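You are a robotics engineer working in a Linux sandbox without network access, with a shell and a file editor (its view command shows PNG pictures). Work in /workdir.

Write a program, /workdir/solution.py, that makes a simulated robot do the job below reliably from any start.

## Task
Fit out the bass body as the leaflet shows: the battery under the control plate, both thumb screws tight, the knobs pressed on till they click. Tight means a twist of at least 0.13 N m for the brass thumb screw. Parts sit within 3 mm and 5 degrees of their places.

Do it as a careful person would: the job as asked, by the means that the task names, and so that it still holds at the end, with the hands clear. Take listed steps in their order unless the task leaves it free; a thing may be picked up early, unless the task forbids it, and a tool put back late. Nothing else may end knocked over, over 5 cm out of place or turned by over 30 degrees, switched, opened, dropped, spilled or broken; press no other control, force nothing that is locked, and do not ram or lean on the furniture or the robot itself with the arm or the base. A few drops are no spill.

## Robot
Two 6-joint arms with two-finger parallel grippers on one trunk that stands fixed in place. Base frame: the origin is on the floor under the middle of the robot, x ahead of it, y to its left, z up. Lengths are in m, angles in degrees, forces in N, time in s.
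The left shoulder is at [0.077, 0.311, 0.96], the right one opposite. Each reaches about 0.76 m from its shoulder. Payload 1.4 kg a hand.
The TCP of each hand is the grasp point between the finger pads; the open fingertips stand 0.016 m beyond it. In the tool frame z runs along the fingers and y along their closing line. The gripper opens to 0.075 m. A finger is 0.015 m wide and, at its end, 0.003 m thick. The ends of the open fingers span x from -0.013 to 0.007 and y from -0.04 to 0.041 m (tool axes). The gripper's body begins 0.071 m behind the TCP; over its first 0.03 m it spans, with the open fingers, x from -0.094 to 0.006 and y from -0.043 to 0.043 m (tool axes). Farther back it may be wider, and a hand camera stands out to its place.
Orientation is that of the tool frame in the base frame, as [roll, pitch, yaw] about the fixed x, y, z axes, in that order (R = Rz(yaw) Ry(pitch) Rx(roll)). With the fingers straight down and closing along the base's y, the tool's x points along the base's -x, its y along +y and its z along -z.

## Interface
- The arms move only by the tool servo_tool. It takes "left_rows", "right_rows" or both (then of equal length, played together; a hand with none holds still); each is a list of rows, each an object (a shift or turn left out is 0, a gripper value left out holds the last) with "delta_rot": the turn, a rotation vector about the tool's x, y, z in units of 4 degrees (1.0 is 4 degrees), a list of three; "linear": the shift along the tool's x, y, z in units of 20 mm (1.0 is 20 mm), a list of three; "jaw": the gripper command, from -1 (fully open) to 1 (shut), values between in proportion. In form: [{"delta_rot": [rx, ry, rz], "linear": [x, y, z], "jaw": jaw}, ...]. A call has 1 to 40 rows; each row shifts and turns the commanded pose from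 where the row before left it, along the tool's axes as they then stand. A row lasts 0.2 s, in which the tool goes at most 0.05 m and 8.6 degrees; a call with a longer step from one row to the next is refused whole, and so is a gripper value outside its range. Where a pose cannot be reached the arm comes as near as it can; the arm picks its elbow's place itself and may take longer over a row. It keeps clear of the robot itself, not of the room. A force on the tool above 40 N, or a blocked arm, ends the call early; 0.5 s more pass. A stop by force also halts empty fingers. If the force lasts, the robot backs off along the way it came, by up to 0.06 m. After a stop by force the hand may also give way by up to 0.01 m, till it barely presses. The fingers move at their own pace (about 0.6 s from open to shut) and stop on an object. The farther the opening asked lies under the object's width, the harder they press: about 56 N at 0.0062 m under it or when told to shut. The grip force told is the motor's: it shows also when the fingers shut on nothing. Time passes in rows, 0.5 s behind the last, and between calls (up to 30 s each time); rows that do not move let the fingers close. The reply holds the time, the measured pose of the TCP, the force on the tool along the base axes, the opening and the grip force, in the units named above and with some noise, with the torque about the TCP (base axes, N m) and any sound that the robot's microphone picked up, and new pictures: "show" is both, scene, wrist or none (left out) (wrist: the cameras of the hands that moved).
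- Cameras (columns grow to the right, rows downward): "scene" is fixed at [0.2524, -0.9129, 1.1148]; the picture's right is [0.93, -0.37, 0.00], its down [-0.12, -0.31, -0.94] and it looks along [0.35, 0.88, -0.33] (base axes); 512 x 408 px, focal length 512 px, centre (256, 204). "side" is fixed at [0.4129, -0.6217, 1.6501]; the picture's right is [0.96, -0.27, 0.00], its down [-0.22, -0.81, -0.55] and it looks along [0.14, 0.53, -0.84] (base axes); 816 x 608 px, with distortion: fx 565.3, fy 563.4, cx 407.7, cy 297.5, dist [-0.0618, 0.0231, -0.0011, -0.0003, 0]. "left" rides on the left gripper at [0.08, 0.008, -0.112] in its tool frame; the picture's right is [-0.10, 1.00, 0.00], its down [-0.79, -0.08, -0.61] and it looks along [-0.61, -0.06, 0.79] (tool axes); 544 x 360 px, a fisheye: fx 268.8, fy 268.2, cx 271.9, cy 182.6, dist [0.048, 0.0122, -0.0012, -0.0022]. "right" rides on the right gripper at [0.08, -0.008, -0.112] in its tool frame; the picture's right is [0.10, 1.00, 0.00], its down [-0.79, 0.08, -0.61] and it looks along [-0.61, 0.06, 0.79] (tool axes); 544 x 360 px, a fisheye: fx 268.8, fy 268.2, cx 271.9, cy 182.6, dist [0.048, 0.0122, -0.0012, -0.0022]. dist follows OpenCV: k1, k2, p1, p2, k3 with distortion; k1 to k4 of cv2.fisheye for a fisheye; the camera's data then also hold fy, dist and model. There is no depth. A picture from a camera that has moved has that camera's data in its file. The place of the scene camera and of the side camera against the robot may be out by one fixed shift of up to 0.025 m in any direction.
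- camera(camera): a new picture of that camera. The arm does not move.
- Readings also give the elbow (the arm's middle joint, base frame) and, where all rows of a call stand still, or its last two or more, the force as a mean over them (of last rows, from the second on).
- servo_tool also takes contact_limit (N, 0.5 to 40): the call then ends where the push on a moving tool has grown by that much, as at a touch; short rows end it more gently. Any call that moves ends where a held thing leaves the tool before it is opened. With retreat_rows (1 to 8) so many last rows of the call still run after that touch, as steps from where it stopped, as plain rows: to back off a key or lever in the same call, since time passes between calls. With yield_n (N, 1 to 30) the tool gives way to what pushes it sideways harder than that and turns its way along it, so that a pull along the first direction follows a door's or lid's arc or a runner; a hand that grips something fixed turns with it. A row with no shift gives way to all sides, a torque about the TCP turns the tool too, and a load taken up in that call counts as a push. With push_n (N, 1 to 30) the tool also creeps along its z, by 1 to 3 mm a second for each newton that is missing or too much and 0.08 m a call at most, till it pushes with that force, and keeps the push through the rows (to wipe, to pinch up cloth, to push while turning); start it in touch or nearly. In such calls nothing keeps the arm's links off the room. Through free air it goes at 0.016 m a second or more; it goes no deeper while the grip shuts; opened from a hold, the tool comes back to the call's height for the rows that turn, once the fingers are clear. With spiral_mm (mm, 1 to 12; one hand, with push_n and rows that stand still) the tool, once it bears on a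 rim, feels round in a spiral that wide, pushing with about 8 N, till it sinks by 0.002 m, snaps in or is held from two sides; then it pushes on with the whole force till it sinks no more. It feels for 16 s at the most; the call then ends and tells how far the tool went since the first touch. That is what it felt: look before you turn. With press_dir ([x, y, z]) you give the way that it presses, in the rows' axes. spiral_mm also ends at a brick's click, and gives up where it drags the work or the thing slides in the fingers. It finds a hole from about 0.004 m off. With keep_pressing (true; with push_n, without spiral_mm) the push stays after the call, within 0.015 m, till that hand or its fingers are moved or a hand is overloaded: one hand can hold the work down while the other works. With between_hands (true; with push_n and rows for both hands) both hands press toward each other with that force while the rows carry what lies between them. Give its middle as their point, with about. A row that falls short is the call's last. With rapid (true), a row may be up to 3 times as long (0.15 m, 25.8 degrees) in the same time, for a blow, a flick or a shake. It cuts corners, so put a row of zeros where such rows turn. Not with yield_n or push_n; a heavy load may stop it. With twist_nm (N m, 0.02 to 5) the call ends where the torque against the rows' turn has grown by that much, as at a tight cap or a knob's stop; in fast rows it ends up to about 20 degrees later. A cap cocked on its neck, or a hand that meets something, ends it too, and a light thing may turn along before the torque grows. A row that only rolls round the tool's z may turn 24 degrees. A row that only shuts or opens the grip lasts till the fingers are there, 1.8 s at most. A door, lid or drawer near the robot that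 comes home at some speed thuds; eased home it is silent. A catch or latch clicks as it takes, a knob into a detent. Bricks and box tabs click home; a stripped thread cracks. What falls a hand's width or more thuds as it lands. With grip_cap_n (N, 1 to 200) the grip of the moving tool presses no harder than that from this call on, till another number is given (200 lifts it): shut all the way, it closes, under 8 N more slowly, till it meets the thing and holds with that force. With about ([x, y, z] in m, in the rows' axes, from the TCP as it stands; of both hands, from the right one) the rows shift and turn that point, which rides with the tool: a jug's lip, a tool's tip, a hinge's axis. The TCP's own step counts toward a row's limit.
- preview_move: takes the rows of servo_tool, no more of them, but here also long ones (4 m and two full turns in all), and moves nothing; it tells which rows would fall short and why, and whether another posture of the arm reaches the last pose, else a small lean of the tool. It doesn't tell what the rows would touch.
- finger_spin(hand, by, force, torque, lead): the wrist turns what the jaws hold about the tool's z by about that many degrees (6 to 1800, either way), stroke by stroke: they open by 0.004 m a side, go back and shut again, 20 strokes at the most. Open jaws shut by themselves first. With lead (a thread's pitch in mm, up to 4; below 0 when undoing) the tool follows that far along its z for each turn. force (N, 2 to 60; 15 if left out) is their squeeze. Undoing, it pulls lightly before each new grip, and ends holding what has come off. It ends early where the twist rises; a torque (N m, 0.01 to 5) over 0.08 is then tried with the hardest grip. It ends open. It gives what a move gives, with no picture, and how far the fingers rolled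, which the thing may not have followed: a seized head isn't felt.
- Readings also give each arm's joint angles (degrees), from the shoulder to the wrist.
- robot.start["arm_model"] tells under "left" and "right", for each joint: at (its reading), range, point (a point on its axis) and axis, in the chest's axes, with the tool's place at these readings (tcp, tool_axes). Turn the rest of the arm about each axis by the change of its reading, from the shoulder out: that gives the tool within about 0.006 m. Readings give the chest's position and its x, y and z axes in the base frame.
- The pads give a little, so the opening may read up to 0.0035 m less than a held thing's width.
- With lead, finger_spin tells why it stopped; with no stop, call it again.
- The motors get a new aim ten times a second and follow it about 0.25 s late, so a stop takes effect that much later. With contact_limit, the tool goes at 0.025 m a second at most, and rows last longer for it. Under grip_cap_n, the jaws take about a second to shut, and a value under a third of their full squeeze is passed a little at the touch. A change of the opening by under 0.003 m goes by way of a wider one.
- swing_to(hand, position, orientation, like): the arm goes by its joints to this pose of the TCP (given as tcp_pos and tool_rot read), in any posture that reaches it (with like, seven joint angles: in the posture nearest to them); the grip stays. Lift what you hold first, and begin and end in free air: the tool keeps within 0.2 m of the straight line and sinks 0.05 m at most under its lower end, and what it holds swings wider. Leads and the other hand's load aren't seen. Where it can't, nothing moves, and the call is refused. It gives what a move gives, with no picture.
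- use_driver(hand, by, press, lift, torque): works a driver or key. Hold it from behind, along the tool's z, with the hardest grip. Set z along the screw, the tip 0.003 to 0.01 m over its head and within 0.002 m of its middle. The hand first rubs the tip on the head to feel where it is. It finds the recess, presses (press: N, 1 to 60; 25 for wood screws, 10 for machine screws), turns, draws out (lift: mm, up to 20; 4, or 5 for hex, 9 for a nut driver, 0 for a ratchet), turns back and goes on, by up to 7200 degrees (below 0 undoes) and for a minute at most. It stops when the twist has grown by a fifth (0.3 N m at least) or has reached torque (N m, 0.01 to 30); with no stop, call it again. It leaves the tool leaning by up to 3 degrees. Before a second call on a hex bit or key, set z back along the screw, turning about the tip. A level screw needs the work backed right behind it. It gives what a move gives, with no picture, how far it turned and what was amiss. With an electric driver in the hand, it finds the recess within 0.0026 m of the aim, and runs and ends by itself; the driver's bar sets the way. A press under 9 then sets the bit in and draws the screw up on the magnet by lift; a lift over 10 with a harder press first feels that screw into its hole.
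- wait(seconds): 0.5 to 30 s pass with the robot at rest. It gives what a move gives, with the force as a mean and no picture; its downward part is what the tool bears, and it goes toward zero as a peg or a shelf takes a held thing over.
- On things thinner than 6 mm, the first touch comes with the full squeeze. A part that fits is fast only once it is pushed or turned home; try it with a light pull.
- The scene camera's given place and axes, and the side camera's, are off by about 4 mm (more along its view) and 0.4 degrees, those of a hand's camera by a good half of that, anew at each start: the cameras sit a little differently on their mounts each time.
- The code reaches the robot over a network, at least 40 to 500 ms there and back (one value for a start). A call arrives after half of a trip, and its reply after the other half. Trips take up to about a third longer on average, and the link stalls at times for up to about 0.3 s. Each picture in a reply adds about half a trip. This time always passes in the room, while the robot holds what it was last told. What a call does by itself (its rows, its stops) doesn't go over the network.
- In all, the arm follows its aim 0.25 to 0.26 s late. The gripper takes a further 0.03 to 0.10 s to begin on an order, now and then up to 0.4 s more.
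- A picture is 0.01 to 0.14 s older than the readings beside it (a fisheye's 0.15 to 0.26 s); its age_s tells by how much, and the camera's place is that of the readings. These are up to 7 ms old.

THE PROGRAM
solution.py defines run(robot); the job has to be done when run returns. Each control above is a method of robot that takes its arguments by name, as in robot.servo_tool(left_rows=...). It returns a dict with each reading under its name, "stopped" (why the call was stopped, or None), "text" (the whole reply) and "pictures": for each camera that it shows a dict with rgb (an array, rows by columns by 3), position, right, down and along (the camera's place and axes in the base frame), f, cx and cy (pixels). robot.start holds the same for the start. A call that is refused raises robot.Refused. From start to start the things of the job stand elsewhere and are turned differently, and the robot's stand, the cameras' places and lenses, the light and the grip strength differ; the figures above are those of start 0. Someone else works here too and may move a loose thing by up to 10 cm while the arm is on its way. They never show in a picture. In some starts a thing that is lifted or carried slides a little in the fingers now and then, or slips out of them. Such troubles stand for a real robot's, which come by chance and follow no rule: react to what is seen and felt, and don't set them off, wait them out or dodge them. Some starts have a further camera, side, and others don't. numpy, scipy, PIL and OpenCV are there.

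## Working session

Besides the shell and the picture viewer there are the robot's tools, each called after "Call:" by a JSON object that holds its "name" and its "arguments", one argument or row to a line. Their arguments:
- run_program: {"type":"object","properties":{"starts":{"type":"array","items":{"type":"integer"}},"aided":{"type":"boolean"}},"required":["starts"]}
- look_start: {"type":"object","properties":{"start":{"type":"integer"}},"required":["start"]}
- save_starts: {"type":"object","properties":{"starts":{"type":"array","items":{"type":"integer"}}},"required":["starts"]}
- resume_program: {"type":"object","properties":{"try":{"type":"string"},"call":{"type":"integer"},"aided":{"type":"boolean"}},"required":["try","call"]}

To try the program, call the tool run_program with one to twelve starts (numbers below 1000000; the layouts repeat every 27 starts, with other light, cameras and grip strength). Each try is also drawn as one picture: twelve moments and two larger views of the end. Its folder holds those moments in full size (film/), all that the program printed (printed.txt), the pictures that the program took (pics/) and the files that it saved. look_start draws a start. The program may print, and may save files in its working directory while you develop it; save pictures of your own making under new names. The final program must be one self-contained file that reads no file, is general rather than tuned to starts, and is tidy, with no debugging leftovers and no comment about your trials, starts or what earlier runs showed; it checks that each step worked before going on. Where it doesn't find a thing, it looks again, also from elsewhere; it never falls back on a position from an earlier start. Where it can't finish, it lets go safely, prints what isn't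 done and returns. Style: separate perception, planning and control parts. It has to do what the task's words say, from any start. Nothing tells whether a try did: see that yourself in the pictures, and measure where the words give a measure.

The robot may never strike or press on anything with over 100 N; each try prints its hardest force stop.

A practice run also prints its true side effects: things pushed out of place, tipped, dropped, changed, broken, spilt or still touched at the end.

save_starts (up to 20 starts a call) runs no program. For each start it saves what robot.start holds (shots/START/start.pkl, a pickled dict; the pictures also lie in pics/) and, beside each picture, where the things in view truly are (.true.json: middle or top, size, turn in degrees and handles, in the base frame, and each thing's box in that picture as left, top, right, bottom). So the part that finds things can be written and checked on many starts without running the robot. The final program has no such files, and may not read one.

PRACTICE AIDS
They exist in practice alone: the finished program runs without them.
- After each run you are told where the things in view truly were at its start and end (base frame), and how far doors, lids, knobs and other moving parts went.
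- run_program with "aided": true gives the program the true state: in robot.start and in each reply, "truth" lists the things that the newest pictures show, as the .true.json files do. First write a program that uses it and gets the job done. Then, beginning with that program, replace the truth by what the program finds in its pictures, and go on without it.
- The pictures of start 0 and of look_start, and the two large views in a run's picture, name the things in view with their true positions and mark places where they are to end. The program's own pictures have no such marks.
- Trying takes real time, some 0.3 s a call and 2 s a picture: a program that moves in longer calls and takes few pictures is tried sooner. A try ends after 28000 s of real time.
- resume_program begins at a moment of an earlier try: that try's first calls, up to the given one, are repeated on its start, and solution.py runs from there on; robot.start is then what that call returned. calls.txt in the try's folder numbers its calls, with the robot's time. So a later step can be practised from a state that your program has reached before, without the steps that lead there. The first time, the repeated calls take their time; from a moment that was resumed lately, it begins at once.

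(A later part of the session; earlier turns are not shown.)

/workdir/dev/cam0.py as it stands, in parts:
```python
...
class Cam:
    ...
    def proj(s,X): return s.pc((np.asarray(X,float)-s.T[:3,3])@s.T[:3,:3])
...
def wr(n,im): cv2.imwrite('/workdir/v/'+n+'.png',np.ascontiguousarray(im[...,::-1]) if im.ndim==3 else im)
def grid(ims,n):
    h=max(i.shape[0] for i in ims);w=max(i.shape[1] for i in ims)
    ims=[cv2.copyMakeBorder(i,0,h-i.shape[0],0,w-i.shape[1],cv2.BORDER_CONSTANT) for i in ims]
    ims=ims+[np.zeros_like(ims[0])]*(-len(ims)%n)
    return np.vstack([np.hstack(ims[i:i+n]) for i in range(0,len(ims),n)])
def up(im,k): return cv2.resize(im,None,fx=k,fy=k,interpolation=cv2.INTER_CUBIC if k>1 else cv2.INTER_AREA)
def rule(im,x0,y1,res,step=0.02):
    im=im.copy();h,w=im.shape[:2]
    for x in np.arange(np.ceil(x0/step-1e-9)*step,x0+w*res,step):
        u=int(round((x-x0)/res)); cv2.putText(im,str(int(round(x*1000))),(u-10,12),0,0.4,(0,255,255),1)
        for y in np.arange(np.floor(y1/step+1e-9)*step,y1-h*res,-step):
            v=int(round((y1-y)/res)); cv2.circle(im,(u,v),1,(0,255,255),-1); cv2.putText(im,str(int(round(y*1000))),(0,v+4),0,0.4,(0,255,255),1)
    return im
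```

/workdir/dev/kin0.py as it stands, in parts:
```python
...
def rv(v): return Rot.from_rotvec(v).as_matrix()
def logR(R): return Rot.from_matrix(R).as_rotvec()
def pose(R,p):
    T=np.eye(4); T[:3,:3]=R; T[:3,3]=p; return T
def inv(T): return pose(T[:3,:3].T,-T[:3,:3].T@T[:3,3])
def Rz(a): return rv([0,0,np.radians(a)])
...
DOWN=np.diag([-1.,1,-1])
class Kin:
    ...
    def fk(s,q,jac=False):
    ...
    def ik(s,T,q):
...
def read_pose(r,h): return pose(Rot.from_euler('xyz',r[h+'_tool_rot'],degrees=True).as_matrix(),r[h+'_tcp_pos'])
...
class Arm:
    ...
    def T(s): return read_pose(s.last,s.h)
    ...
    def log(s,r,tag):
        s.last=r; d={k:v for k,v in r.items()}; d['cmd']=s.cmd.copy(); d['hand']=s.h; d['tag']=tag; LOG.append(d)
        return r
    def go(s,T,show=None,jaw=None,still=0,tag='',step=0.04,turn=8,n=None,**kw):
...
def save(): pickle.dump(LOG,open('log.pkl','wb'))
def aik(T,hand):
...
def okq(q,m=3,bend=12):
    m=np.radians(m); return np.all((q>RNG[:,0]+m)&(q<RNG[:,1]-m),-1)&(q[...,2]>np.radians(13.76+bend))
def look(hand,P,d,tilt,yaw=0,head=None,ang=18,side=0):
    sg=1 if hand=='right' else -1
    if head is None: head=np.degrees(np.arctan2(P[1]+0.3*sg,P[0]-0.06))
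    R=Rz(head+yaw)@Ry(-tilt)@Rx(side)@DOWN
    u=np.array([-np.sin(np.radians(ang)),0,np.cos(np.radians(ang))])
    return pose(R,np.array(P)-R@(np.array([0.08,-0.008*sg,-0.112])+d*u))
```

View /workdir/v/a.png

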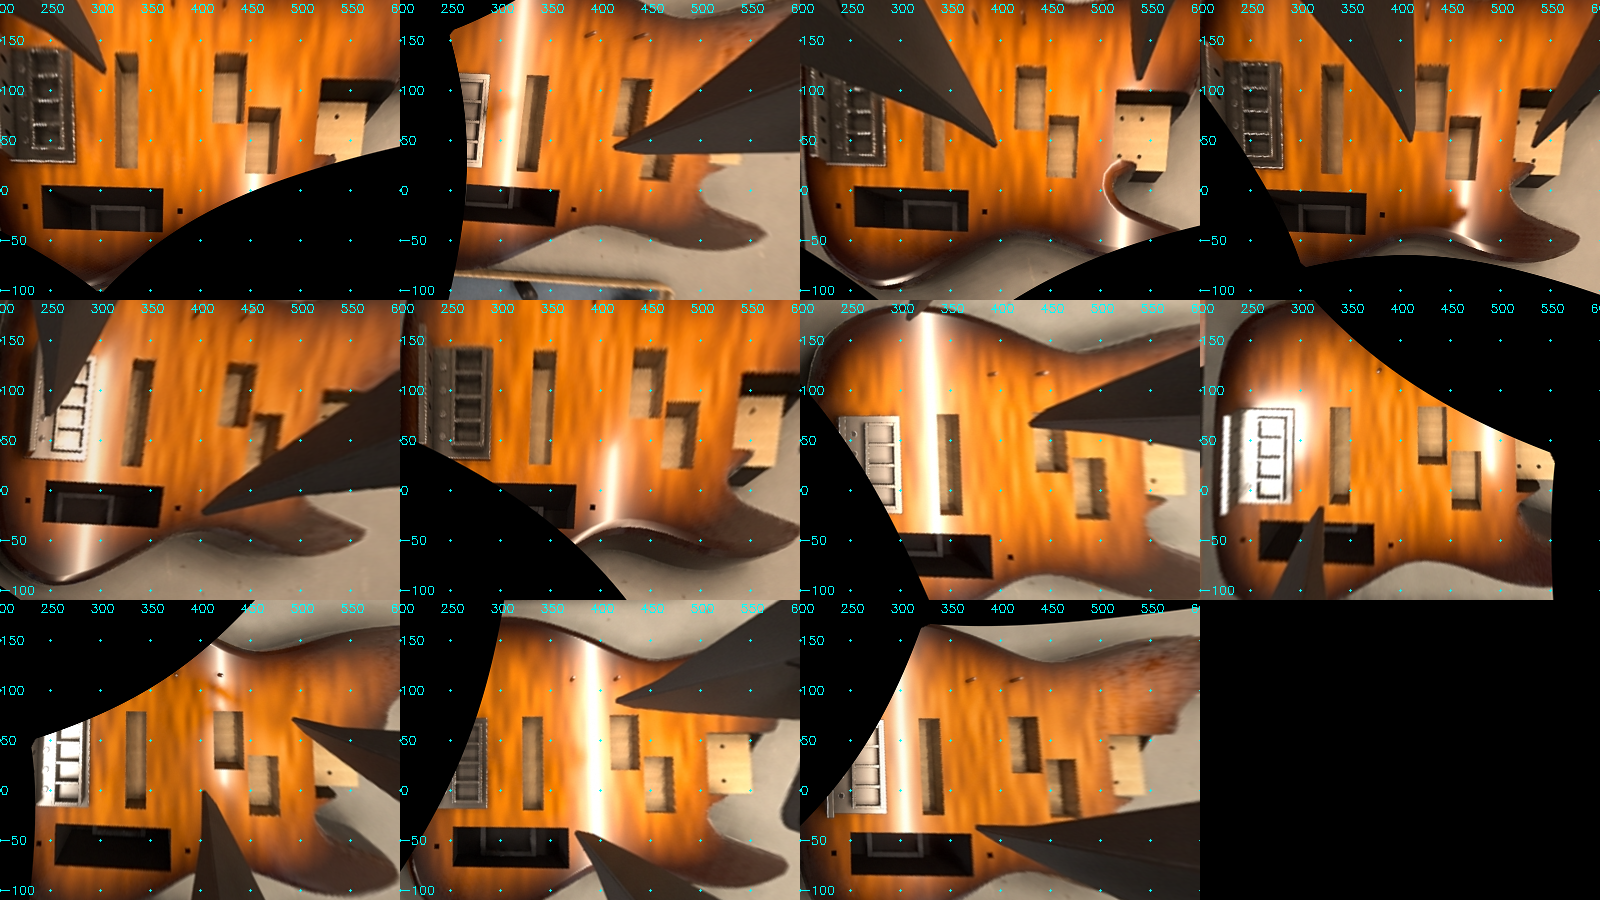

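View /workdir/v/b.png

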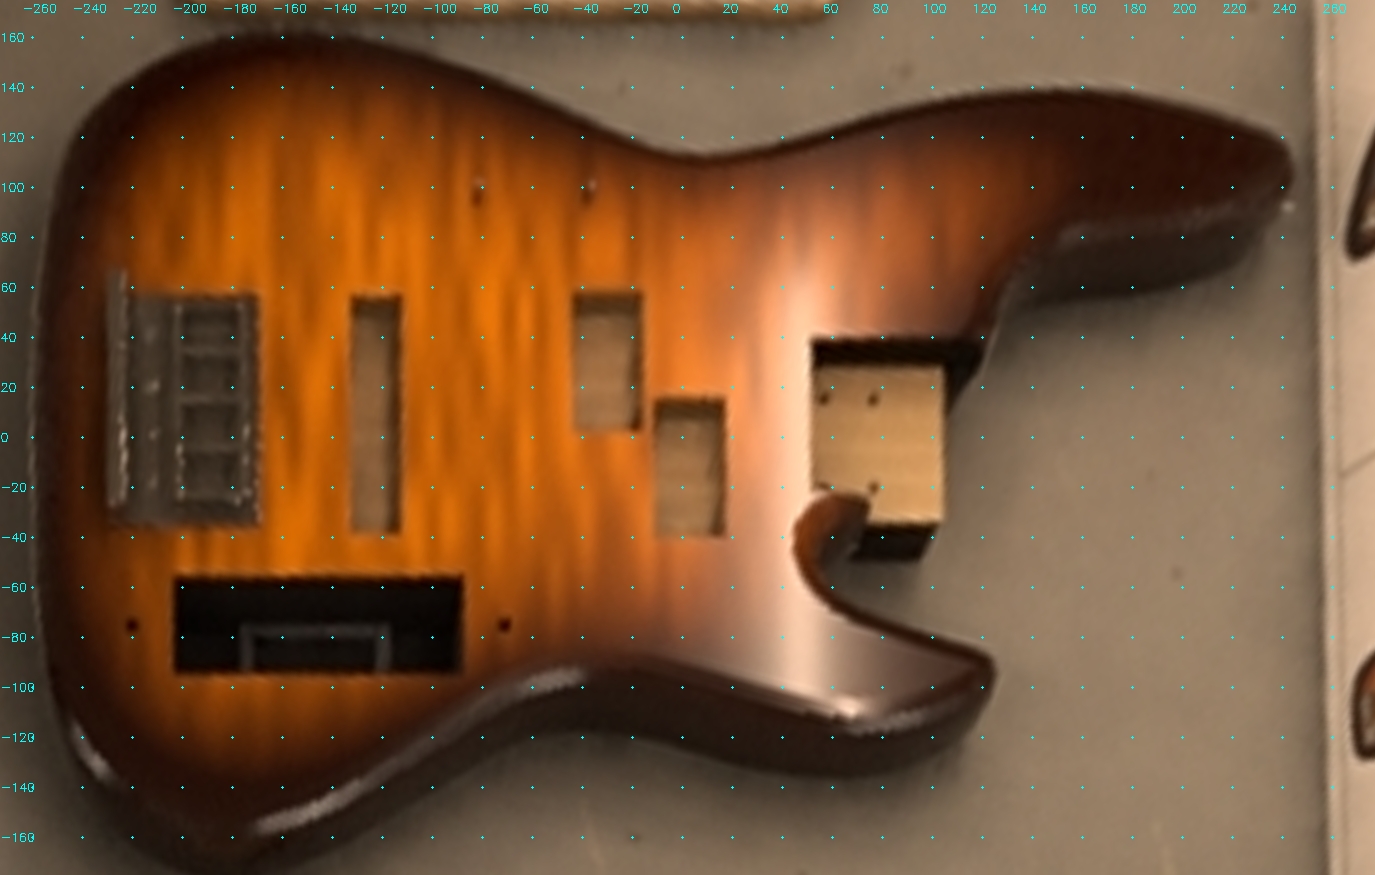

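```bash
cd /workdir/dev; cat > sfm.py <<'E'
from cam0 import *; from kin0 import *
np.set_printoptions(suppress=True,precision=2,linewidth=200)
# body frame: origin on top face, centre of long pocket
X0,X1,Y0,Y1=-0.14,0.26,-0.18,0.16
def grid3(res):
    X,Y=np.meshgrid(np.arange(X0,X1-1e-9,res),np.arange(Y1,Y0+1e-9,-res)); return np.stack([X,Y,0*X],-1)
def gripmask(hand):
    m=np.full((360,544),255,np.uint8)
    p=np.array([(203,136),(190,142),(165,185),(95,235),(80,270),(125,360),(400,360),(395,325),(448,275),(425,235),(375,190),(352,150),(337,150),(330,300),(270,300),(268,272),(200,268),(208,140)])
    if hand=='left': p[:,0]=544-p[:,0]
    cv2.fillPoly(m,[p],0); m=cv2.erode(m,np.ones((13,13)),borderValue=0,borderType=cv2.BORDER_CONSTANT); return m
def warp(c,res,mask=None,z=0,interp=cv2.INTER_LINEAR):
    G=grid3(res); G[...,2]=z
    uv=c.proj(G).astype(np.float32)
    im=cv2.remap(c.p['rgb'].astype(np.float32),uv[...,0],uv[...,1],interp)
    if mask is None: mask=np.full(c.p['rgb'].shape[:2],255,np.uint8)
    m=cv2.remap(mask,uv[...,0],uv[...,1],cv2.INTER_NEAREST)>0
    d=G-c.T[:3,3]; D=np.linalg.norm(d,axis=-1)
    return im,m*(np.abs(d[...,2])/D**3*0.04).astype(np.float32)
def feat(im,s):
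    f=np.clip(im[...,0]-im[...,2],0,255)+20
    f=cv2.GaussianBlur(f,(0,0),s); b=cv2.GaussianBlur(f,(0,0),s*4)
    return (f-b)/(b+20)
def refine(c,ref,W,res,mask,s,its=6):
    G=grid3(res); F=feat(ref,s); gy,gx=np.gradient(F); gx/=res; gy/=-res
    for it in range(its):
        im,w=warp(c,res,mask); f=feat(im,s); e=f-F
        w=w*W*cv2.erode((w>0).astype(np.uint8),np.ones((9,9)))*(cv2.dilate(im[...,2],np.ones((9,9)))<150)
        v=cv2.GaussianBlur(e*e,(0,0),4*s); w=w/(v+np.median(v[w>0])); k=w>0
        P=G[k];g=np.c_[gx[k],gy[k],0*gx[k]]; d=P-c.T[:3,3]
        g[:,2]=-(g[:,0]*d[:,0]+g[:,1]*d[:,1])/d[:,2]
        A=np.c_[g,np.cross(d,g),F[k]]; H=A.T@(A*w[k][:,None])
        x=np.linalg.solve(H+1e-4*np.diag(np.diag(H)),A.T@(w[k]*e[k]))
        c.T=pose(rv(x[3:6])@c.T[:3,:3],c.T[:3,3]+x[:3])
    return np.sum(w*f*F)/np.sqrt(np.sum(w*f*f)*np.sum(w*F*F))
def coarse(c,ref,W,mask):
    res=0.002; r=cv2.resize(ref,(200,170),interpolation=cv2.INTER_AREA); F=feat(r,1)*cv2.resize(W,(200,170))
    best=None;T0=c.T.copy()
    for a in range(-8,9,2):
      for dz in (-0.015,0,0.015):
        c.T=pose(Rz(a),[0,0,dz])@T0
        im,w=warp(c,res,mask); f=np.clip(feat(im,1),-.3,.3)*(cv2.erode((w>0).astype(np.uint8),np.ones((5,5))))
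        s=cv2.matchTemplate(cv2.copyMakeBorder(np.clip(F,-.3,.3),35,35,35,35,0),f,cv2.TM_CCORR); j,i=np.unravel_index(s.argmax(),s.shape)
        if best is None or s.max()>best[0]: best=(s.max(),pose(np.eye(3),[(i-35)*res,-(j-35)*res,0])@c.T)
    c.T=best[1]
def topmask(ref):
    W=(cv2.GaussianBlur(ref[...,0]/(ref[...,2]+10),(0,0),2)>2.2).astype(np.uint8)
    W=cv2.morphologyEx(W,cv2.MORPH_CLOSE,np.ones((101,101)));W=cv2.erode(W,np.ones((31,31)))
    G=grid3(0.0005); W[(G[...,0]<-0.036)&(np.abs(G[...,1])<0.058)]=0; W[(G[...,0]>0.17)&(np.abs(G[...,1]+0.03)<0.07)]=0
    return W.astype(np.float32)
def solve(c,ref,W,hand,init=True):
    m=gripmask(hand)
    if init:
        coarse(c,ref,W,m)
        refine(c,cv2.GaussianBlur(ref,(0,0),1)[::4,::4],W[::4,::4],0.002,m,1.2,10)
    return refine(c,ref[::2,::2].copy(),W[::2,::2],0.001,m,1.0,6)
def mosaic(C,H,res=0.0005,z=0):
    S=0;N=0
    for c,h in zip(C,H):
        im,w=warp(c,res,gripmask(h),z,cv2.INTER_CUBIC); w=cv2.GaussianBlur(cv2.erode(w,np.ones((21,21))),(0,0),4)**2/(1+(cv2.GaussianBlur(im[...,2],(0,0),5)/110)**8)
        S=S+im*w[...,None];N=N+w
    return (S/(N[...,None]+1e-9)).astype(np.float32)
if __name__=='__main__':
    d=pickle.load(open('../shots/0/start.pkl','rb'))
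    c=Cam(d['pictures']['side']); c.T[:3,3]-=[0.603-0.1227,0.045+0.0093,0.765]
    ref,_=warp(c,0.0005); W=topmask(ref)
    L=pickle.load(open('../runs/005_start3/log.pkl','rb'))
    B=[l for l in L if l['tag']=='body']; H=[l['hand'] for l in B]
    TB=pose(Rz(-1),[0.456-0.12,0.038+0.008,0.765])
    C=[Cam(l['pictures'][l['hand']]) for l in B]
    for c in C: c.T=inv(TB)@c.T
    for it in range(5):
        s=np.array([solve(c,ref,W,h,it<2) for c,h in zip(C,H)]); print(s)
        ref=mosaic([c for c,k in zip(C,s) if k>0.6],[c for c,k in zip(H,s) if k>0.6]); W=topmask(ref)
    pickle.dump((ref,W,[c.T for c in C],s),open('ref.pkl','wb'))
    wr('a',rule(up(np.clip(ref*(0.7+0.3*W[...,None]),0,255).astype(np.uint8),1.5),X0,Y1,0.0005/1.5))
E
time python3 sfm.py
```

```text
[0.83 0.9  0.9  0.87 0.88 0.88 0.9  0.84 0.9  0.89 0.89 0.85 0.88 0.87 0.88 0.89 0.93 0.87 0.89 0.89 0.9  0.86 0.82 0.88 0.83 0.9  0.89 0.88 0.87 0.87 0.91 0.85 0.9  0.91 0.85 0.85 0.87 0.91 0.89
 0.89 0.89 0.82 0.85 0.89]
[0.98 0.97 0.96 0.97 0.98 0.99 0.97 0.94 0.99 0.96 0.98 0.97 0.98 0.97 0.98 0.98 0.96 0.98 0.97 0.98 0.98 0.96 0.97 0.97 0.9  0.97 0.95 0.93 0.94 0.99 0.97 0.97 0.97 0.96 0.98 0.97 0.98 0.97 0.98
 0.97 0.98 0.91 0.97 0.89]
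[0.98 0.97 0.96 0.97 0.98 0.99 0.97 0.94 0.99 0.96 0.99 0.97 0.98 0.97 0.98 0.98 0.96 0.98 0.97 0.98 0.98 0.96 0.97 0.97 0.9  0.97 0.95 0.93 0.94 0.99 0.97 0.97 0.97 0.96 0.98 0.97 0.98 0.97 0.98
 0.97 0.98 0.91 0.97 0.89]
[0.98 0.97 0.96 0.97 0.98 0.99 0.97 0.94 0.99 0.96 0.99 0.97 0.98 0.97 0.98 0.98 0.96 0.98 0.97 0.98 0.98 0.96 0.97 0.97 0.9  0.97 0.95 0.93 0.94 0.99 0.97 0.97 0.97 0.96 0.98 0.97 0.98 0.97 0.98
 0.97 0.98 0.91 0.97 0.89]
[0.98 0.97 0.96 0.97 0.98 0.99 0.97 0.94 0.99 0.96 0.99 0.97 0.98 0.97 0.98 0.98 0.96 0.98 0.97 0.98 0.98 0.96 0.97 0.97 0.9  0.96 0.95 0.93 0.94 0.99 0.97 0.97 0.97 0.96 0.98 0.97 0.98 0.97 0.98
 0.97 0.98 0.91 0.97 0.89]
real	0m47.423s
user	0m46.952s
sys	0m2.917s
```

View /workdir/v/a.png

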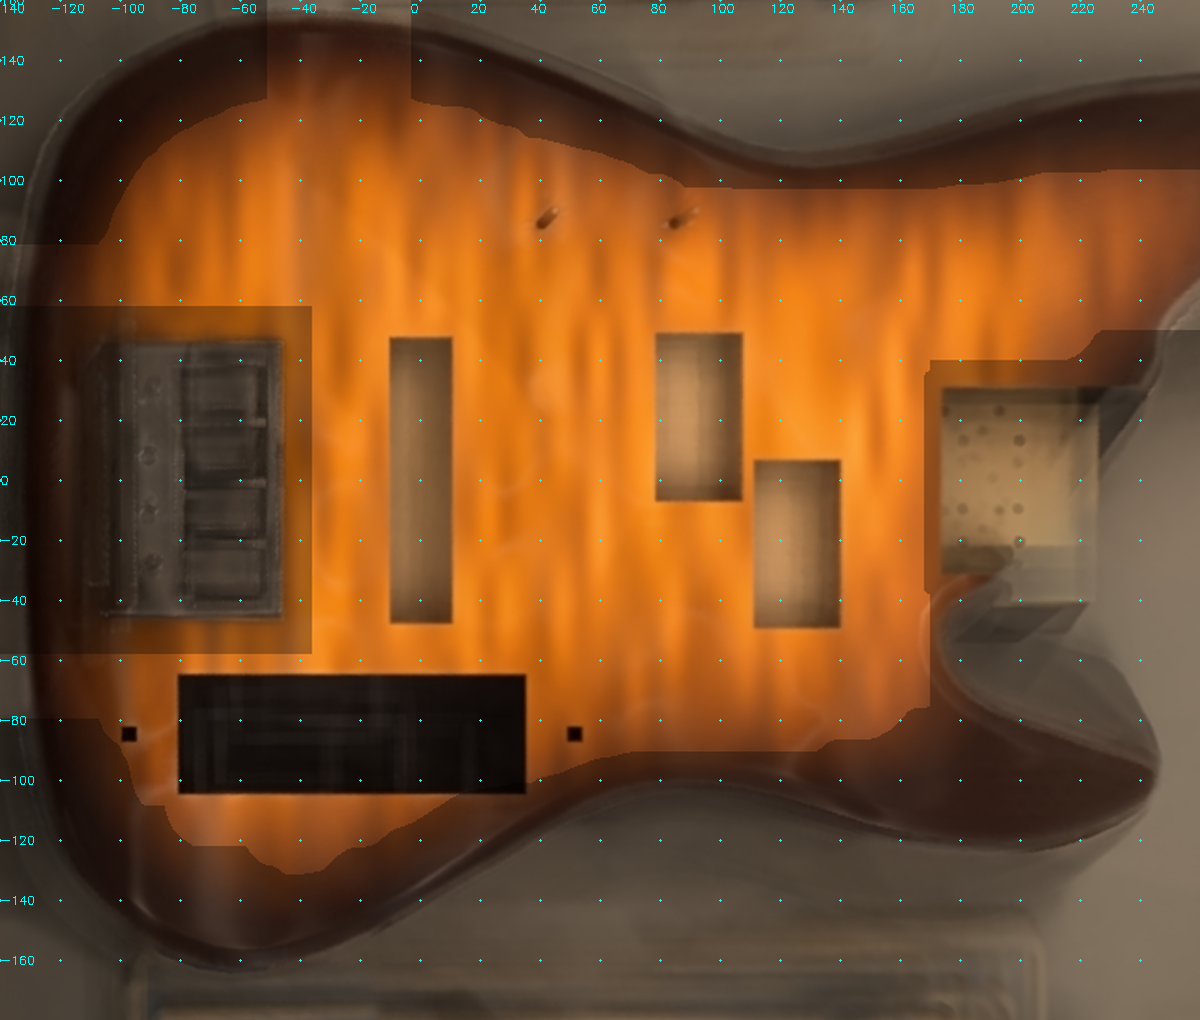

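```bash
cd /workdir/dev; cat > fitkin.py <<'E'
from sfm import *
from scipy.optimize import least_squares
ref,W,CT,sc=pickle.load(open('ref.pkl','rb'))
L=pickle.load(open('../runs/005_start3/log.pkl','rb'))
st=pickle.load(open('../shots/3/start.pkl','rb'))
B=[l for l in L if l['tag']=='body']
K={h:Kin(st,h) for h in('left','right')}
D=[]
for l,T,s in zip(B,CT,sc):
    h=l['hand'];k=K[h];q=np.radians(np.array(l[h+'_joint angles'])[J]); Tr=read_pose(l,h); c=Cam(l['pictures'][h])
    D.append(dict(h=h,q=q,X=inv(Tr)@c.T,cT=c.T,T=T,s=s,Tr=Tr,cmd=l['cmd']))
XN={h:pose(Rot.from_matrix([d['X'][:3,:3] for d in D if d['h']==h]).mean().as_matrix(),np.mean([d['X'][:3,3] for d in D if d['h']==h],0)) for h in K}
def links(k,q):
    T=np.eye(4); ax=[];pt=[]
    for i in range(6):
        ax.append(T[:3,:3]@k.A[i]); pt.append(T[:3,:3]@k.P[i]+T[:3,3])
        R=rv(k.A[i]*(q[i]-k.at[i])); T=T@pose(R,k.P[i]-R@k.P[i])
    return np.array(ax),np.array(pt),T@k.T0
def tau(k,q):
    ax,pt,T=links(k,q); g=np.array([0,0,-9.8])
    ms=[(1,1.4,(pt[1]+pt[2])/2),(2,1.0,(pt[2]+pt[3])/2),(3,0.45,(pt[3]+pt[4])/2),(4,0.4,pt[5]),(5,0.7,T[:3,3]+T[:3,:3]@[-0.035,0,-0.09])]
    return np.array([sum(ax[i]@np.cross(p-pt[i],m*g) for j,m,p in ms if j>=i) for i in range(6)])
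for d in D:
    k=K[d['h']]; d['q']=k.ik(d['cT']@inv(XN[d['h']]),d['q']); d['tau']=tau(k,d['q']); d['dir']=np.sign(k.ik(d['cmd'],d['q'])-d['q'])
def se(v): return pose(rv(np.radians(v[3:])),np.array(v[:3])/1000)
def run(use,show=False):
    names=[('body',4),('scale',1)]+[((h,n),6) for h in K for n in use]
    def un(x):
        o={};i=0
        for n,k in names: o[n]=x[i:i+k];i+=k
        return o
    Z=np.zeros(6)
    def res(x):
        p=un(x);r=[]
        TB=pose(Rz(-1+p['body'][3]),np.array([0.336,0.046,0.765])+p['body'][:3]/1000)
        for d in D:
            h=d['h'];g=lambda n:p.get((h,n),Z)
            q=d['q']+np.radians(g('off')+g('comp')*d['tau']+g('back')*d['dir']+g('gb')*np.tanh(d['tau']/0.05)+g('gain')*(d['q']-np.radians([0,40,70,50,90,0])))
            T=inv(TB)@se(g('base'))@K[h].fk(q)@se(g('cam'))@XN[h]
            M=d['T'].copy();M[:3,3]*=1+p['scale'][0]/100
            E=T@inv(M); P=M[:3,3]+M[:3,:3]@[0,-0.06,0.2]
            r.append(np.r_[(E[:3,:3]@P+E[:3,3]-P)*1000,np.degrees(logR(E[:3,:3]))*2])
        return np.array(r)
    s=least_squares(lambda x:np.r_[res(x).ravel(),x*0.03],np.zeros(sum(k for n,k in names)),loss='soft_l1')
    r=res(s.x);print(use,'rms',r.std(0))
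    for n,v in un(s.x).items(): print('   ',n,v)
    if show:
        for d,e in zip(D,r): print(e,np.degrees(d['q']).round(),d['dir'],d['tau'][3:])
if __name__=='__main__':
    print(XN)
    run(['off','cam']);run(['off','cam','comp']);run(['off','cam','comp','back']);run(['off','cam','comp','back','gb']);run(['off','cam','comp','back','gb','base','gain'])
E
time python3 fitkin.py
```

```text
{'left': array([[-0.1 , -0.79, -0.61,  0.08],
       [ 1.  , -0.08, -0.06,  0.01],
       [-0.  , -0.61,  0.79, -0.11],
       [ 0.  ,  0.  ,  0.  ,  1.  ]]), 'right': array([[ 0.1 , -0.79, -0.61,  0.08],
       [ 1.  ,  0.08,  0.06, -0.01],
       [-0.  , -0.61,  0.79, -0.11],
       [ 0.  ,  0.  ,  0.  ,  1.  ]])}
['off', 'cam'] rms [0.98 1.03 0.92 0.6  0.43 0.43]
    body [-14.96  -3.23  -0.76   0.14]
    scale [0.32]
    ('left', 'off') [ 0.54 -0.04  0.68  2.77  0.64 -0.63]
    ('left', 'cam') [-1.76  0.86 -2.01 -0.37 -0.01 -0.01]
    ('right', 'off') [ 0.38  0.43  0.11  3.69  1.75 -1.07]
    ('right', 'cam') [-0.78  0.13  0.76  0.27 -0.16 -1.15]
['off', 'cam', 'comp'] rms [0.96 0.93 0.73 0.64 0.36 0.42]
    body [-15.68  -4.23   3.78   0.08]
    scale [0.11]
    ('left', 'off') [ 0.75 -0.97  1.56  3.76  0.63 -0.63]
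    ('left', 'cam') [-1.75  1.03 -0.4  -0.41 -0.05 -0.16]
    ('left', 'comp') [-0.    0.06 -0.33  0.79 -0.1   3.64]
    ('right', 'off') [ 0.38 -1.11  1.47  4.15  1.67 -1.09]
    ('right', 'cam') [-0.86 -0.01  1.68  0.37 -0.19 -1.09]
    ('right', 'comp') [-0.    0.09 -0.29  0.77 -0.01  4.6 ]
['off', 'cam', 'comp', 'back'] rms [0.76 0.63 0.64 0.65 0.35 0.37]
    body [-14.89  -4.04   2.9    0.09]
    scale [0.02]
    ('left', 'off') [ 0.59 -0.63  1.29  3.54  0.61 -0.64]
    ('left', 'cam') [-1.45  0.92 -0.77 -0.4  -0.02 -0.06]
    ('left', 'comp') [ 0.    0.05 -0.28  0.67 -0.32  4.87]
    ('left', 'back') [-0.14 -0.04  0.01  0.03 -0.04  0.  ]
    ('right', 'off') [ 0.33 -0.74  0.85  4.29  1.73 -1.05]
    ('right', 'cam') [ 0.06  0.2   2.09  0.3  -0.13 -1.2 ]
    ('right', 'comp') [-0.    0.07 -0.23  0.47  0.22  3.71]
    ('right', 'back') [-0.15 -0.04  0.03 -0.02  0.05 -0.08]
['off', 'cam', 'comp', 'back', 'gb'] rms [0.73 0.59 0.65 0.61 0.34 0.38]
    body [-14.76  -4.07   2.32   0.12]
    scale [-0.02]
    ('left', 'off') [ 0.59 -0.24  0.65  3.45  0.6  -0.65]
    ('left', 'cam') [-1.48  1.   -0.69 -0.41 -0.02 -0.1 ]
    ('left', 'comp') [-0.    0.04 -0.27  0.34 -0.83  0.25]
    ('left', 'back') [-0.14 -0.03  0.03  0.02 -0.03  0.01]
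    ('left', 'gb') [-0.   -0.24  0.65  0.14  0.09  0.29]
    ('right', 'off') [ 0.32 -0.28  0.32  4.18  1.76 -1.05]
    ('right', 'cam') [ 0.07  0.24  1.99  0.26 -0.11 -1.24]
    ('right', 'comp') [ 0.    0.06 -0.17  0.09 -0.34  0.76]
    ('right', 'back') [-0.16 -0.04  0.04 -0.02  0.04 -0.09]
    ('right', 'gb') [ 0.   -0.28  0.32  0.17  0.11  0.09]
['off', 'cam', 'comp', 'back', 'gb', 'base', 'gain'] rms [0.45 0.48 0.32 0.41 0.3  0.29]
    body [-5.43 -1.79  1.11  1.31]
    scale [-0.06]
    ('left', 'off') [-1.94 -0.3   0.05  3.07  0.24 -0.78]
    ('left', 'cam') [-1.66  1.26  0.17 -0.24 -0.06 -0.17]
    ('left', 'comp') [-0.    0.06 -0.    0.35 -1.09  0.05]
    ('left', 'back') [-0.13 -0.03  0.03  0.05 -0.01 -0.01]
    ('left', 'gb') [-0.   -0.3   0.05  0.16  0.09  0.11]
    ('left', 'base') [ 1.93  5.87 -1.55  0.53 -0.33 -1.3 ]
    ('left', 'gain') [-0.14  0.04  0.27  0.28 -0.53 -0.04]
    ('right', 'off') [-4.96  0.91 -0.13  3.77  1.32 -1.19]
    ('right', 'cam') [-0.42 -0.1   1.96  0.04 -0.13 -1.12]
    ('right', 'comp') [-0.   -0.03 -0.    0.52 -0.87 -0.05]
    ('right', 'back') [-0.13 -0.03  0.01 -0.02  0.03 -0.07]
    ('right', 'gb') [ 0.    0.91 -0.13  0.13  0.09 -0.03]
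    ('right', 'base') [ 3.45 -4.02  0.44  0.3  -1.28  6.29]
    ('right', 'gain') [-0.04  0.75  0.31  0.48 -0.73 -0.08]
real	0m34.732s
user	0m42.364s
sys	0m0.092s
```

```bash
cd /workdir/dev; python3 - <<'E'
import re
s=open('fitkin.py').read()
s=s.replace("T=inv(TB)@se(g('base'))@","T=inv(TB)@se(g('bt')*[1,1,1,0,0,0])@se(g('base'))@").replace("x*0.03]","x*0.03,(x[:4]-[5,0,0,0])*[3,3,3,3]]")
s=s[:s.index("if __name__")]
open('fitkin.py','w').write(s)
E
python3 -c "
from fitkin import *
TB=pose(Rz(-1),[0.341,0.046,0.765])
for d in D[::3]:
    T=TB@d['T']@inv(XN[d['h']]); print(d['h'],np.degrees(d['q']).round(),(T[:3,3]-d['Tr'][:3,3])*1000,np.degrees(logR(T[:3,:3]@d['Tr'][:3,:3].T)))
run(['off','cam','bt']);run(['off','cam','bt','back']);run(['off','cam','bt','back','comp']);run(['off','cam','bt','back','comp','gb'])
"
```

```text
right [ 42.  22. 112.  15.  71. -57.] [10.33 -6.74 -9.48] [-4.29  0.53  0.96]
right [ 49.  30.  96.  35. 112.  57.] [ 11.57 -13.35  -6.03] [-5.41  1.33  1.65]
right [ 66.  34.  84.  53. 120.  86.] [ 15.44 -13.26  -5.31] [-6.32  0.1   1.82]
right [50. 43. 83. 28. 82. 12.] [ 13.56 -10.13  -9.5 ] [-5.09  0.36  1.46]
right [ 42.  44.  80.  37.  92. -35.] [ 9.03 -7.12 -4.92] [-4.64  1.41  1.92]
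right [ 54.  39.  86.  57. 108.  85.] [ 12.74 -13.58  -1.71] [-4.98  1.41  2.17]
right [ 53.  61.  49.  52. 108.  27.] [ 14.37 -13.02  -5.91] [-5.76  1.01  1.6 ]
right [38. 36. 73. 51. 93. 39.] [ 8.22 -9.58 -6.3 ] [-4.63  1.45  1.62]
left [ 30.  -3. 132.  34.  88.  70.] [ 5.93 14.05 -3.09] [ 2.64  2.71 -1.24]
left [ 35.  13. 114.  42.  62. -49.] [ 6.69  9.75 -1.42] [ 2.54  1.72 -1.12]
left [ 54.  10. 132.   6.  74. -42.] [ 9.73 14.01 -6.82] [ 2.86  1.11 -1.17]
left [ 30.  43.  63.  70.  81. -12.] [7.56 7.99 2.57] [ 2.88  2.07 -1.08]
left [42. 48. 60. 78. 94. 28.] [10.93 13.83  3.25] [ 2.54  1.56 -0.98]
left [ 47.  50.  62.  79.  99. -29.] [10.44  8.27  3.68] [ 3.    1.41 -1.29]
left [31. 41. 73. 48. 86. 39.] [ 5.6  10.26 -2.31] [ 2.91  2.21 -1.21]
['off', 'cam', 'bt'] rms [0.93 1.02 0.95 0.58 0.42 0.43]
    body [ 5. -0. -0.  0.]
    scale [0.27]
    ('left', 'off') [ 0.56 -0.05  0.84  2.66  0.66 -0.7 ]
    ('left', 'cam') [-1.78  0.84 -2.02 -0.33 -0.03  0.03]
    ('left', 'bt') [20.28  2.88  1.21  0.    0.   -0.  ]
    ('right', 'off') [ 0.1   0.31  0.24  3.69  1.74 -1.17]
    ('right', 'cam') [-0.84  0.01  0.45  0.22 -0.19 -1.19]
    ('right', 'bt') [18.69  5.27  0.15  0.    0.    0.  ]
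['off', 'cam', 'bt', 'back'] rms [0.78 0.68 0.8  0.59 0.41 0.39]
    body [ 5. -0. -0.  0.]
    scale [0.14]
    ('left', 'off') [ 0.42  0.2   0.68  2.58  0.66 -0.72]
    ('left', 'cam') [-1.34  0.8  -1.62 -0.3  -0.01  0.1 ]
    ('left', 'bt') [19.32  2.82  2.16 -0.    0.    0.  ]
    ('left', 'back') [-0.15 -0.05  0.04  0.   -0.02  0.02]
    ('right', 'off') [ 0.02  0.45 -0.29  4.08  1.75 -1.16]
    ('right', 'cam') [ 0.12  0.13  1.17  0.19 -0.14 -1.29]
    ('right', 'bt') [17.63  5.19 -0.47  0.    0.   -0.  ]
    ('right', 'back') [-0.16 -0.02  0.03 -0.06  0.05 -0.09]
['off', 'cam', 'bt', 'back', 'comp'] rms [0.64 0.62 0.66 0.64 0.32 0.37]
    body [ 5. -0.  0.  0.]
    scale [-0.16]
    ('left', 'off') [ 0.53 -0.83  1.75  3.21  0.67 -0.73]
    ('left', 'cam') [-1.37  0.95  0.41 -0.32 -0.08 -0.01]
    ('left', 'bt') [20.26  2.68 -0.75  0.   -0.   -0.  ]
    ('left', 'back') [-0.14 -0.04  0.01  0.03 -0.04 -0.  ]
    ('left', 'comp') [ 0.    0.06 -0.28  0.75  0.2   5.85]
    ('right', 'off') [ 0.01 -2.16  1.98  4.88  1.75 -1.2 ]
    ('right', 'cam') [-0.28  0.07  0.24  0.2  -0.14 -1.25]
    ('right', 'bt') [19.86  7.76 -9.32  0.   -0.    0.  ]
    ('right', 'back') [-0.14 -0.04  0.02 -0.05  0.07 -0.09]
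    ('right', 'comp') [ 0.    0.14 -0.4   0.46 -0.    3.6 ]
['off', 'cam', 'bt', 'back', 'comp', 'gb'] rms [0.62 0.57 0.65 0.61 0.31 0.37]
    body [ 5. -0.  0.  0.]
    scale [-0.19]
    ('left', 'off') [ 0.55 -0.35  0.9   3.09  0.66 -0.73]
    ('left', 'cam') [-1.39  1.    0.46 -0.33 -0.08 -0.03]
    ('left', 'bt') [20.32  2.71 -0.06  0.   -0.   -0.  ]
    ('left', 'back') [-0.14 -0.03  0.02  0.02 -0.04  0.01]
    ('left', 'comp') [-0.    0.05 -0.27  0.39 -0.19  0.29]
    ('left', 'gb') [-0.   -0.35  0.9   0.15  0.07  0.35]
    ('right', 'off') [-0.01 -1.02  0.9   4.77  1.78 -1.19]
    ('right', 'cam') [-0.25  0.12  0.27  0.16 -0.12 -1.28]
    ('right', 'bt') [19.63  7.89 -8.7   0.   -0.    0.  ]
    ('right', 'back') [-0.15 -0.03  0.04 -0.04  0.06 -0.09]
    ('right', 'comp') [-0.    0.13 -0.35  0.14 -0.57  0.53]
    ('right', 'gb') [-0.   -1.02  0.9   0.15  0.11  0.09]
```

```bash
cd /workdir; cat dev/kin0.py > solution.py; cat >> solution.py <<'E'
def run(robot):
    try:
      for h,ys in (('right',(-0.105,0.0)),('left',(0.1,0.205))):
        a=Arm(robot,h); sg=1 if h=='right' else -1
        if h=='right':
            b=Arm(robot,'left'); b.go(pose(DOWN,[0.3,0.42,0.95]))
        else: a=b
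        for y in ys:
            for f in (0.78,0.5,0.2):
              for d in (0.175,0.19,0.21,0.23,0.25):
                c=[T for T in (look(h,[0.74+0.135*f,y,0.725+0.27*f],d,t,ang=an) for an in (18,30,40) for t in (40,50,60,70)) if okq(aik(T,h))]
                if c: a.go(c[0],show='wrist',tag='leaf',still=1); print(y,f,d); break
        a.go(pose(DOWN,[0.4,-0.1*sg,0.92]))
        if h=='right':
          for P in ([0.275,0.05,0.77],[0.318,-0.04,0.75],[0.40,0.13,0.765]):
            for tilt,yaw in ((-15,-90),(-15,60),(15,-60),(30,0)):
                T=look(h,P,0.16,tilt,yaw,ang=12)
                T[2,3]=max(T[2,3],0.815)
                if okq(aik(T,h)): a.go(T,show='wrist',tag='body',still=1)
        a.go(pose(DOWN,[0.35,-0.42*sg,0.92]))
    finally: save()
E
```

```text
(no output)
```

Call:
{"name": "run_program", "arguments": {
  "starts": [3],
  "aided": true
}}

```text
start 3: the program ran to its end; ended at 55 s after 26 calls; force stops 0; side effects: none; picture: runs/006_start3/film.png
truly, at the start (base frame, m): sunburst bass body middle [0.456, 0.038, 0.749], turned -1.0 degrees; long black pickup middle [0.503, 0.329, 0.737], turned 0.0 degrees; short cream pickup middle [0.407, 0.47, 0.732], turned -11.0 degrees; short cream pickup middle [0.203, 0.278, 0.732], turned -149.0 degrees; brass saddle middle [0.213, 0.371, 0.727], turned 84.0 degrees; brass saddle middle [0.549, 0.343, 0.727], turned -168.0 degrees; brass saddle middle [0.588, 0.382, 0.727], turned -61.0 degrees; brass saddle middle [0.218, 0.428, 0.727], turned -19.0 degrees; rosewood thumb rest middle [0.252, -0.368, 0.728], turned 176.0 degrees; blue block battery middle [0.405, -0.224, 0.733], turned 140.0 degrees; control plate middle [0.513, -0.247, 0.742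], turned -90.0 degrees; brass thumb screw middle [0.59, -0.277, 0.73], turned 87.0 degrees; brass thumb screw middle [0.564, -0.205, 0.73], turned -67.0 degrees; black control knob middle [0.206, -0.253, 0.729], turned -93.0 degrees; black control knob middle [0.371, -0.166, 0.734], turned -163.0 degrees; black control knob middle [0.326, -0.216, 0.734], turned 28.0 degrees
truly, at the end (base frame, m): sunburst bass body middle [0.495, 0.046, 0.749], turned -1.0 degrees; long black pickup middle [0.503, 0.329, 0.737], turned 0.0 degrees; short cream pickup middle [0.407, 0.47, 0.732], turned -11.0 degrees; short cream pickup middle [0.203, 0.278, 0.732], turned -149.0 degrees; brass saddle middle [0.213, 0.371, 0.727], turned 84.0 degrees; brass saddle middle [0.549, 0.343, 0.727], turned -168.0 degrees; brass saddle middle [0.588, 0.382, 0.727], turned -61.0 degrees; brass saddle middle [0.218, 0.428, 0.727], turned -19.0 degrees; rosewood thumb rest middle [0.252, -0.368, 0.728], turned 176.0 degrees; blue block battery middle [0.405, -0.224, 0.733], turned 140.0 degrees; control plate middle [0.513, -0.247, 0.742], turned -90.0 degrees; brass thumb screw middle [0.59, -0.277, 0.73], turned 87.0 degrees; brass thumb screw middle [0.564, -0.205, 0.73], turned -67.0 degrees; black control knob middle [0.206, -0.253, 0.729], turned -93.0 degrees; black control knob middle [0.371, -0.166, 0.734], turned -163.0 degrees; black control knob middle [0.326, -0.216, 0.734], turned 28.0 degrees
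-0.105 0.78 0.23
-0.105 0.5 0.175
-0.105 0.2 0.175
0.0 0.78 0.25
0.0 0.5 0.21
0.0 0.2 0.175
0.1 0.78 0.23
0.1 0.5 0.175
0.1 0.2 0.175
0.205 0.78 0.21
0.205 0.5 0.175
0.205 0.2 0.175
```

```bash
cd /workdir/dev; python3 -c "
from cam0 import *; from kin0 import *
L=pickle.load(open('../runs/006_start3/log.pkl','rb'))
P=[(l['tag'],l['pictures'][l['hand']]['rgb']) for l in L if l.get('pictures')]
wr('a',grid([p[::-1,::-1][90:] for t,p in P if t=='leaf'],3))
"
```

```text
(no output)
```

View /workdir/v/a.png

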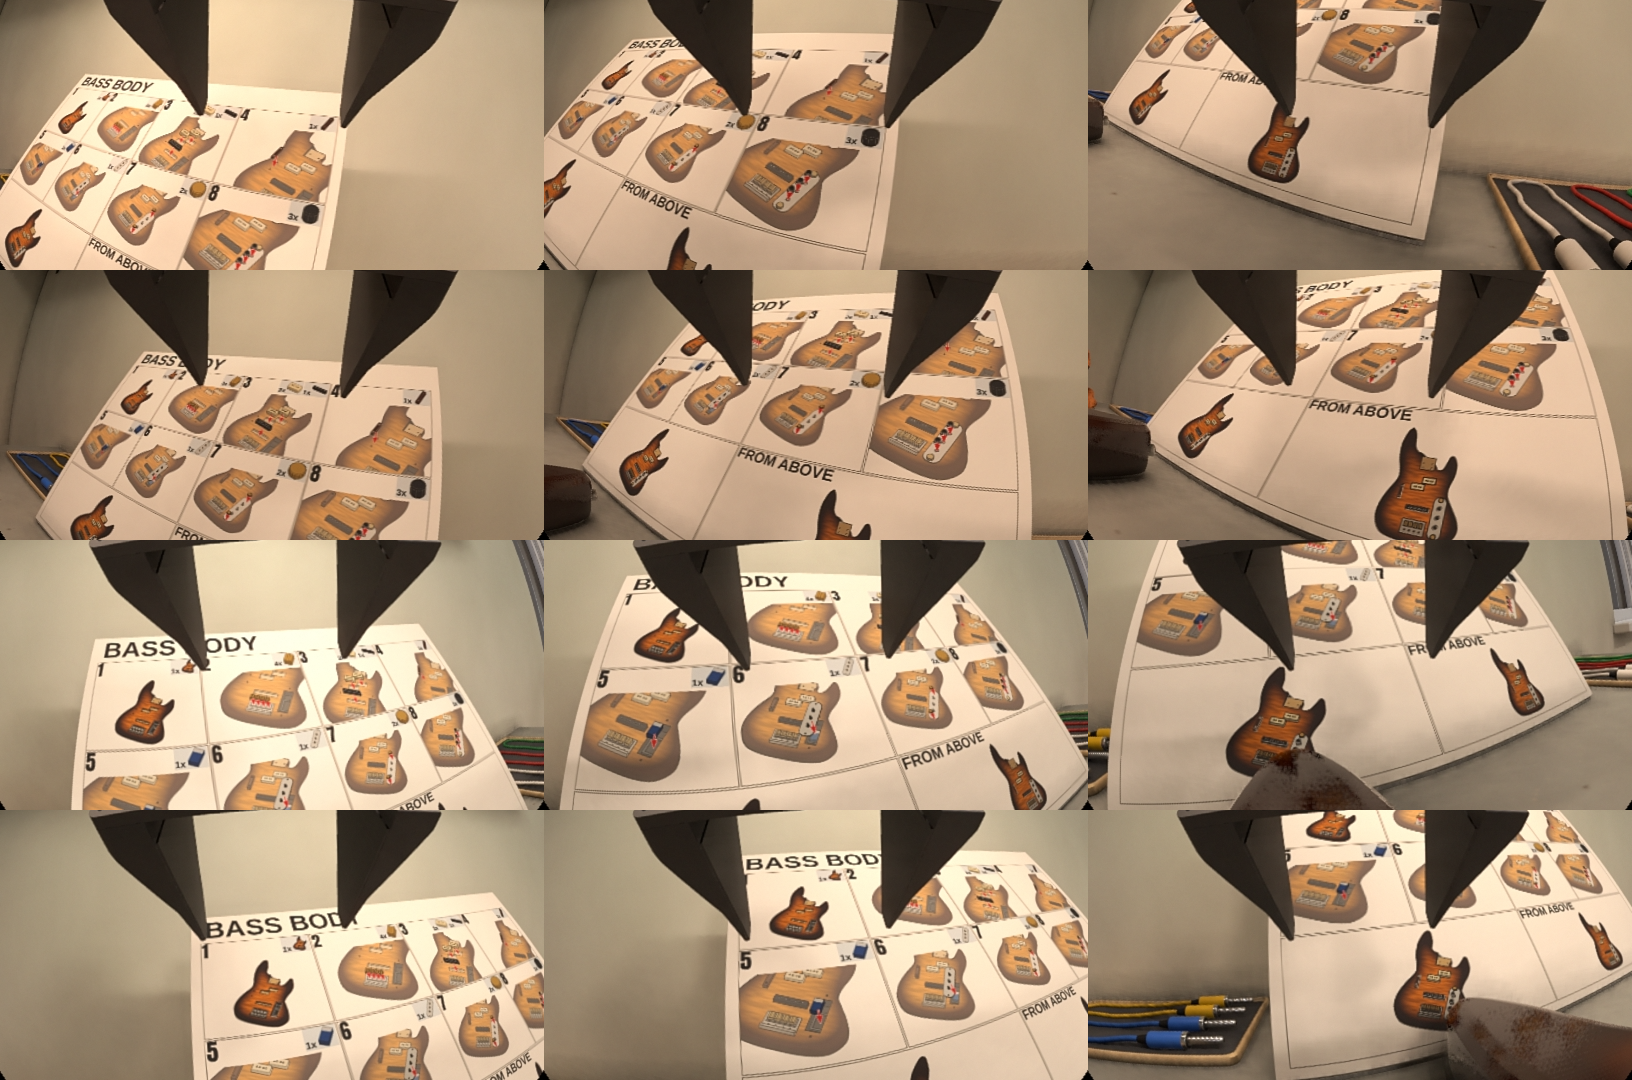

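```bash
cd /workdir/dev; python3 -c "
from cam0 import *; from kin0 import *
L=pickle.load(open('../runs/006_start3/log.pkl','rb'))
P=[l['pictures'][l['hand']]['rgb'][::-1,::-1][90:] for l in L if l['tag']=='leaf']
def cr(i,x,y,r=40): return cv2.resize(cv2.copyMakeBorder(P[i],50,50,50,50,0)[y-r+50:y+r+50,x-r+50:x+r+50],(480,480),interpolation=cv2.INTER_LANCZOS4)
wr('a',grid([cr(10,268,200,30),cr(7,108,195,30),cr(10,310,142,20),cr(9,375,160,35),cr(1,245,180,45),cr(2,185,145,42)],3))
B=[l['pictures'][l['hand']]['rgb'] for l in L if l['tag']=='body']
wr('b',grid([up((255*(b[0:170,150:400]/255.)**0.7).astype(np.uint8),2) for b in B],4))
"
```

```text
(no output)
```

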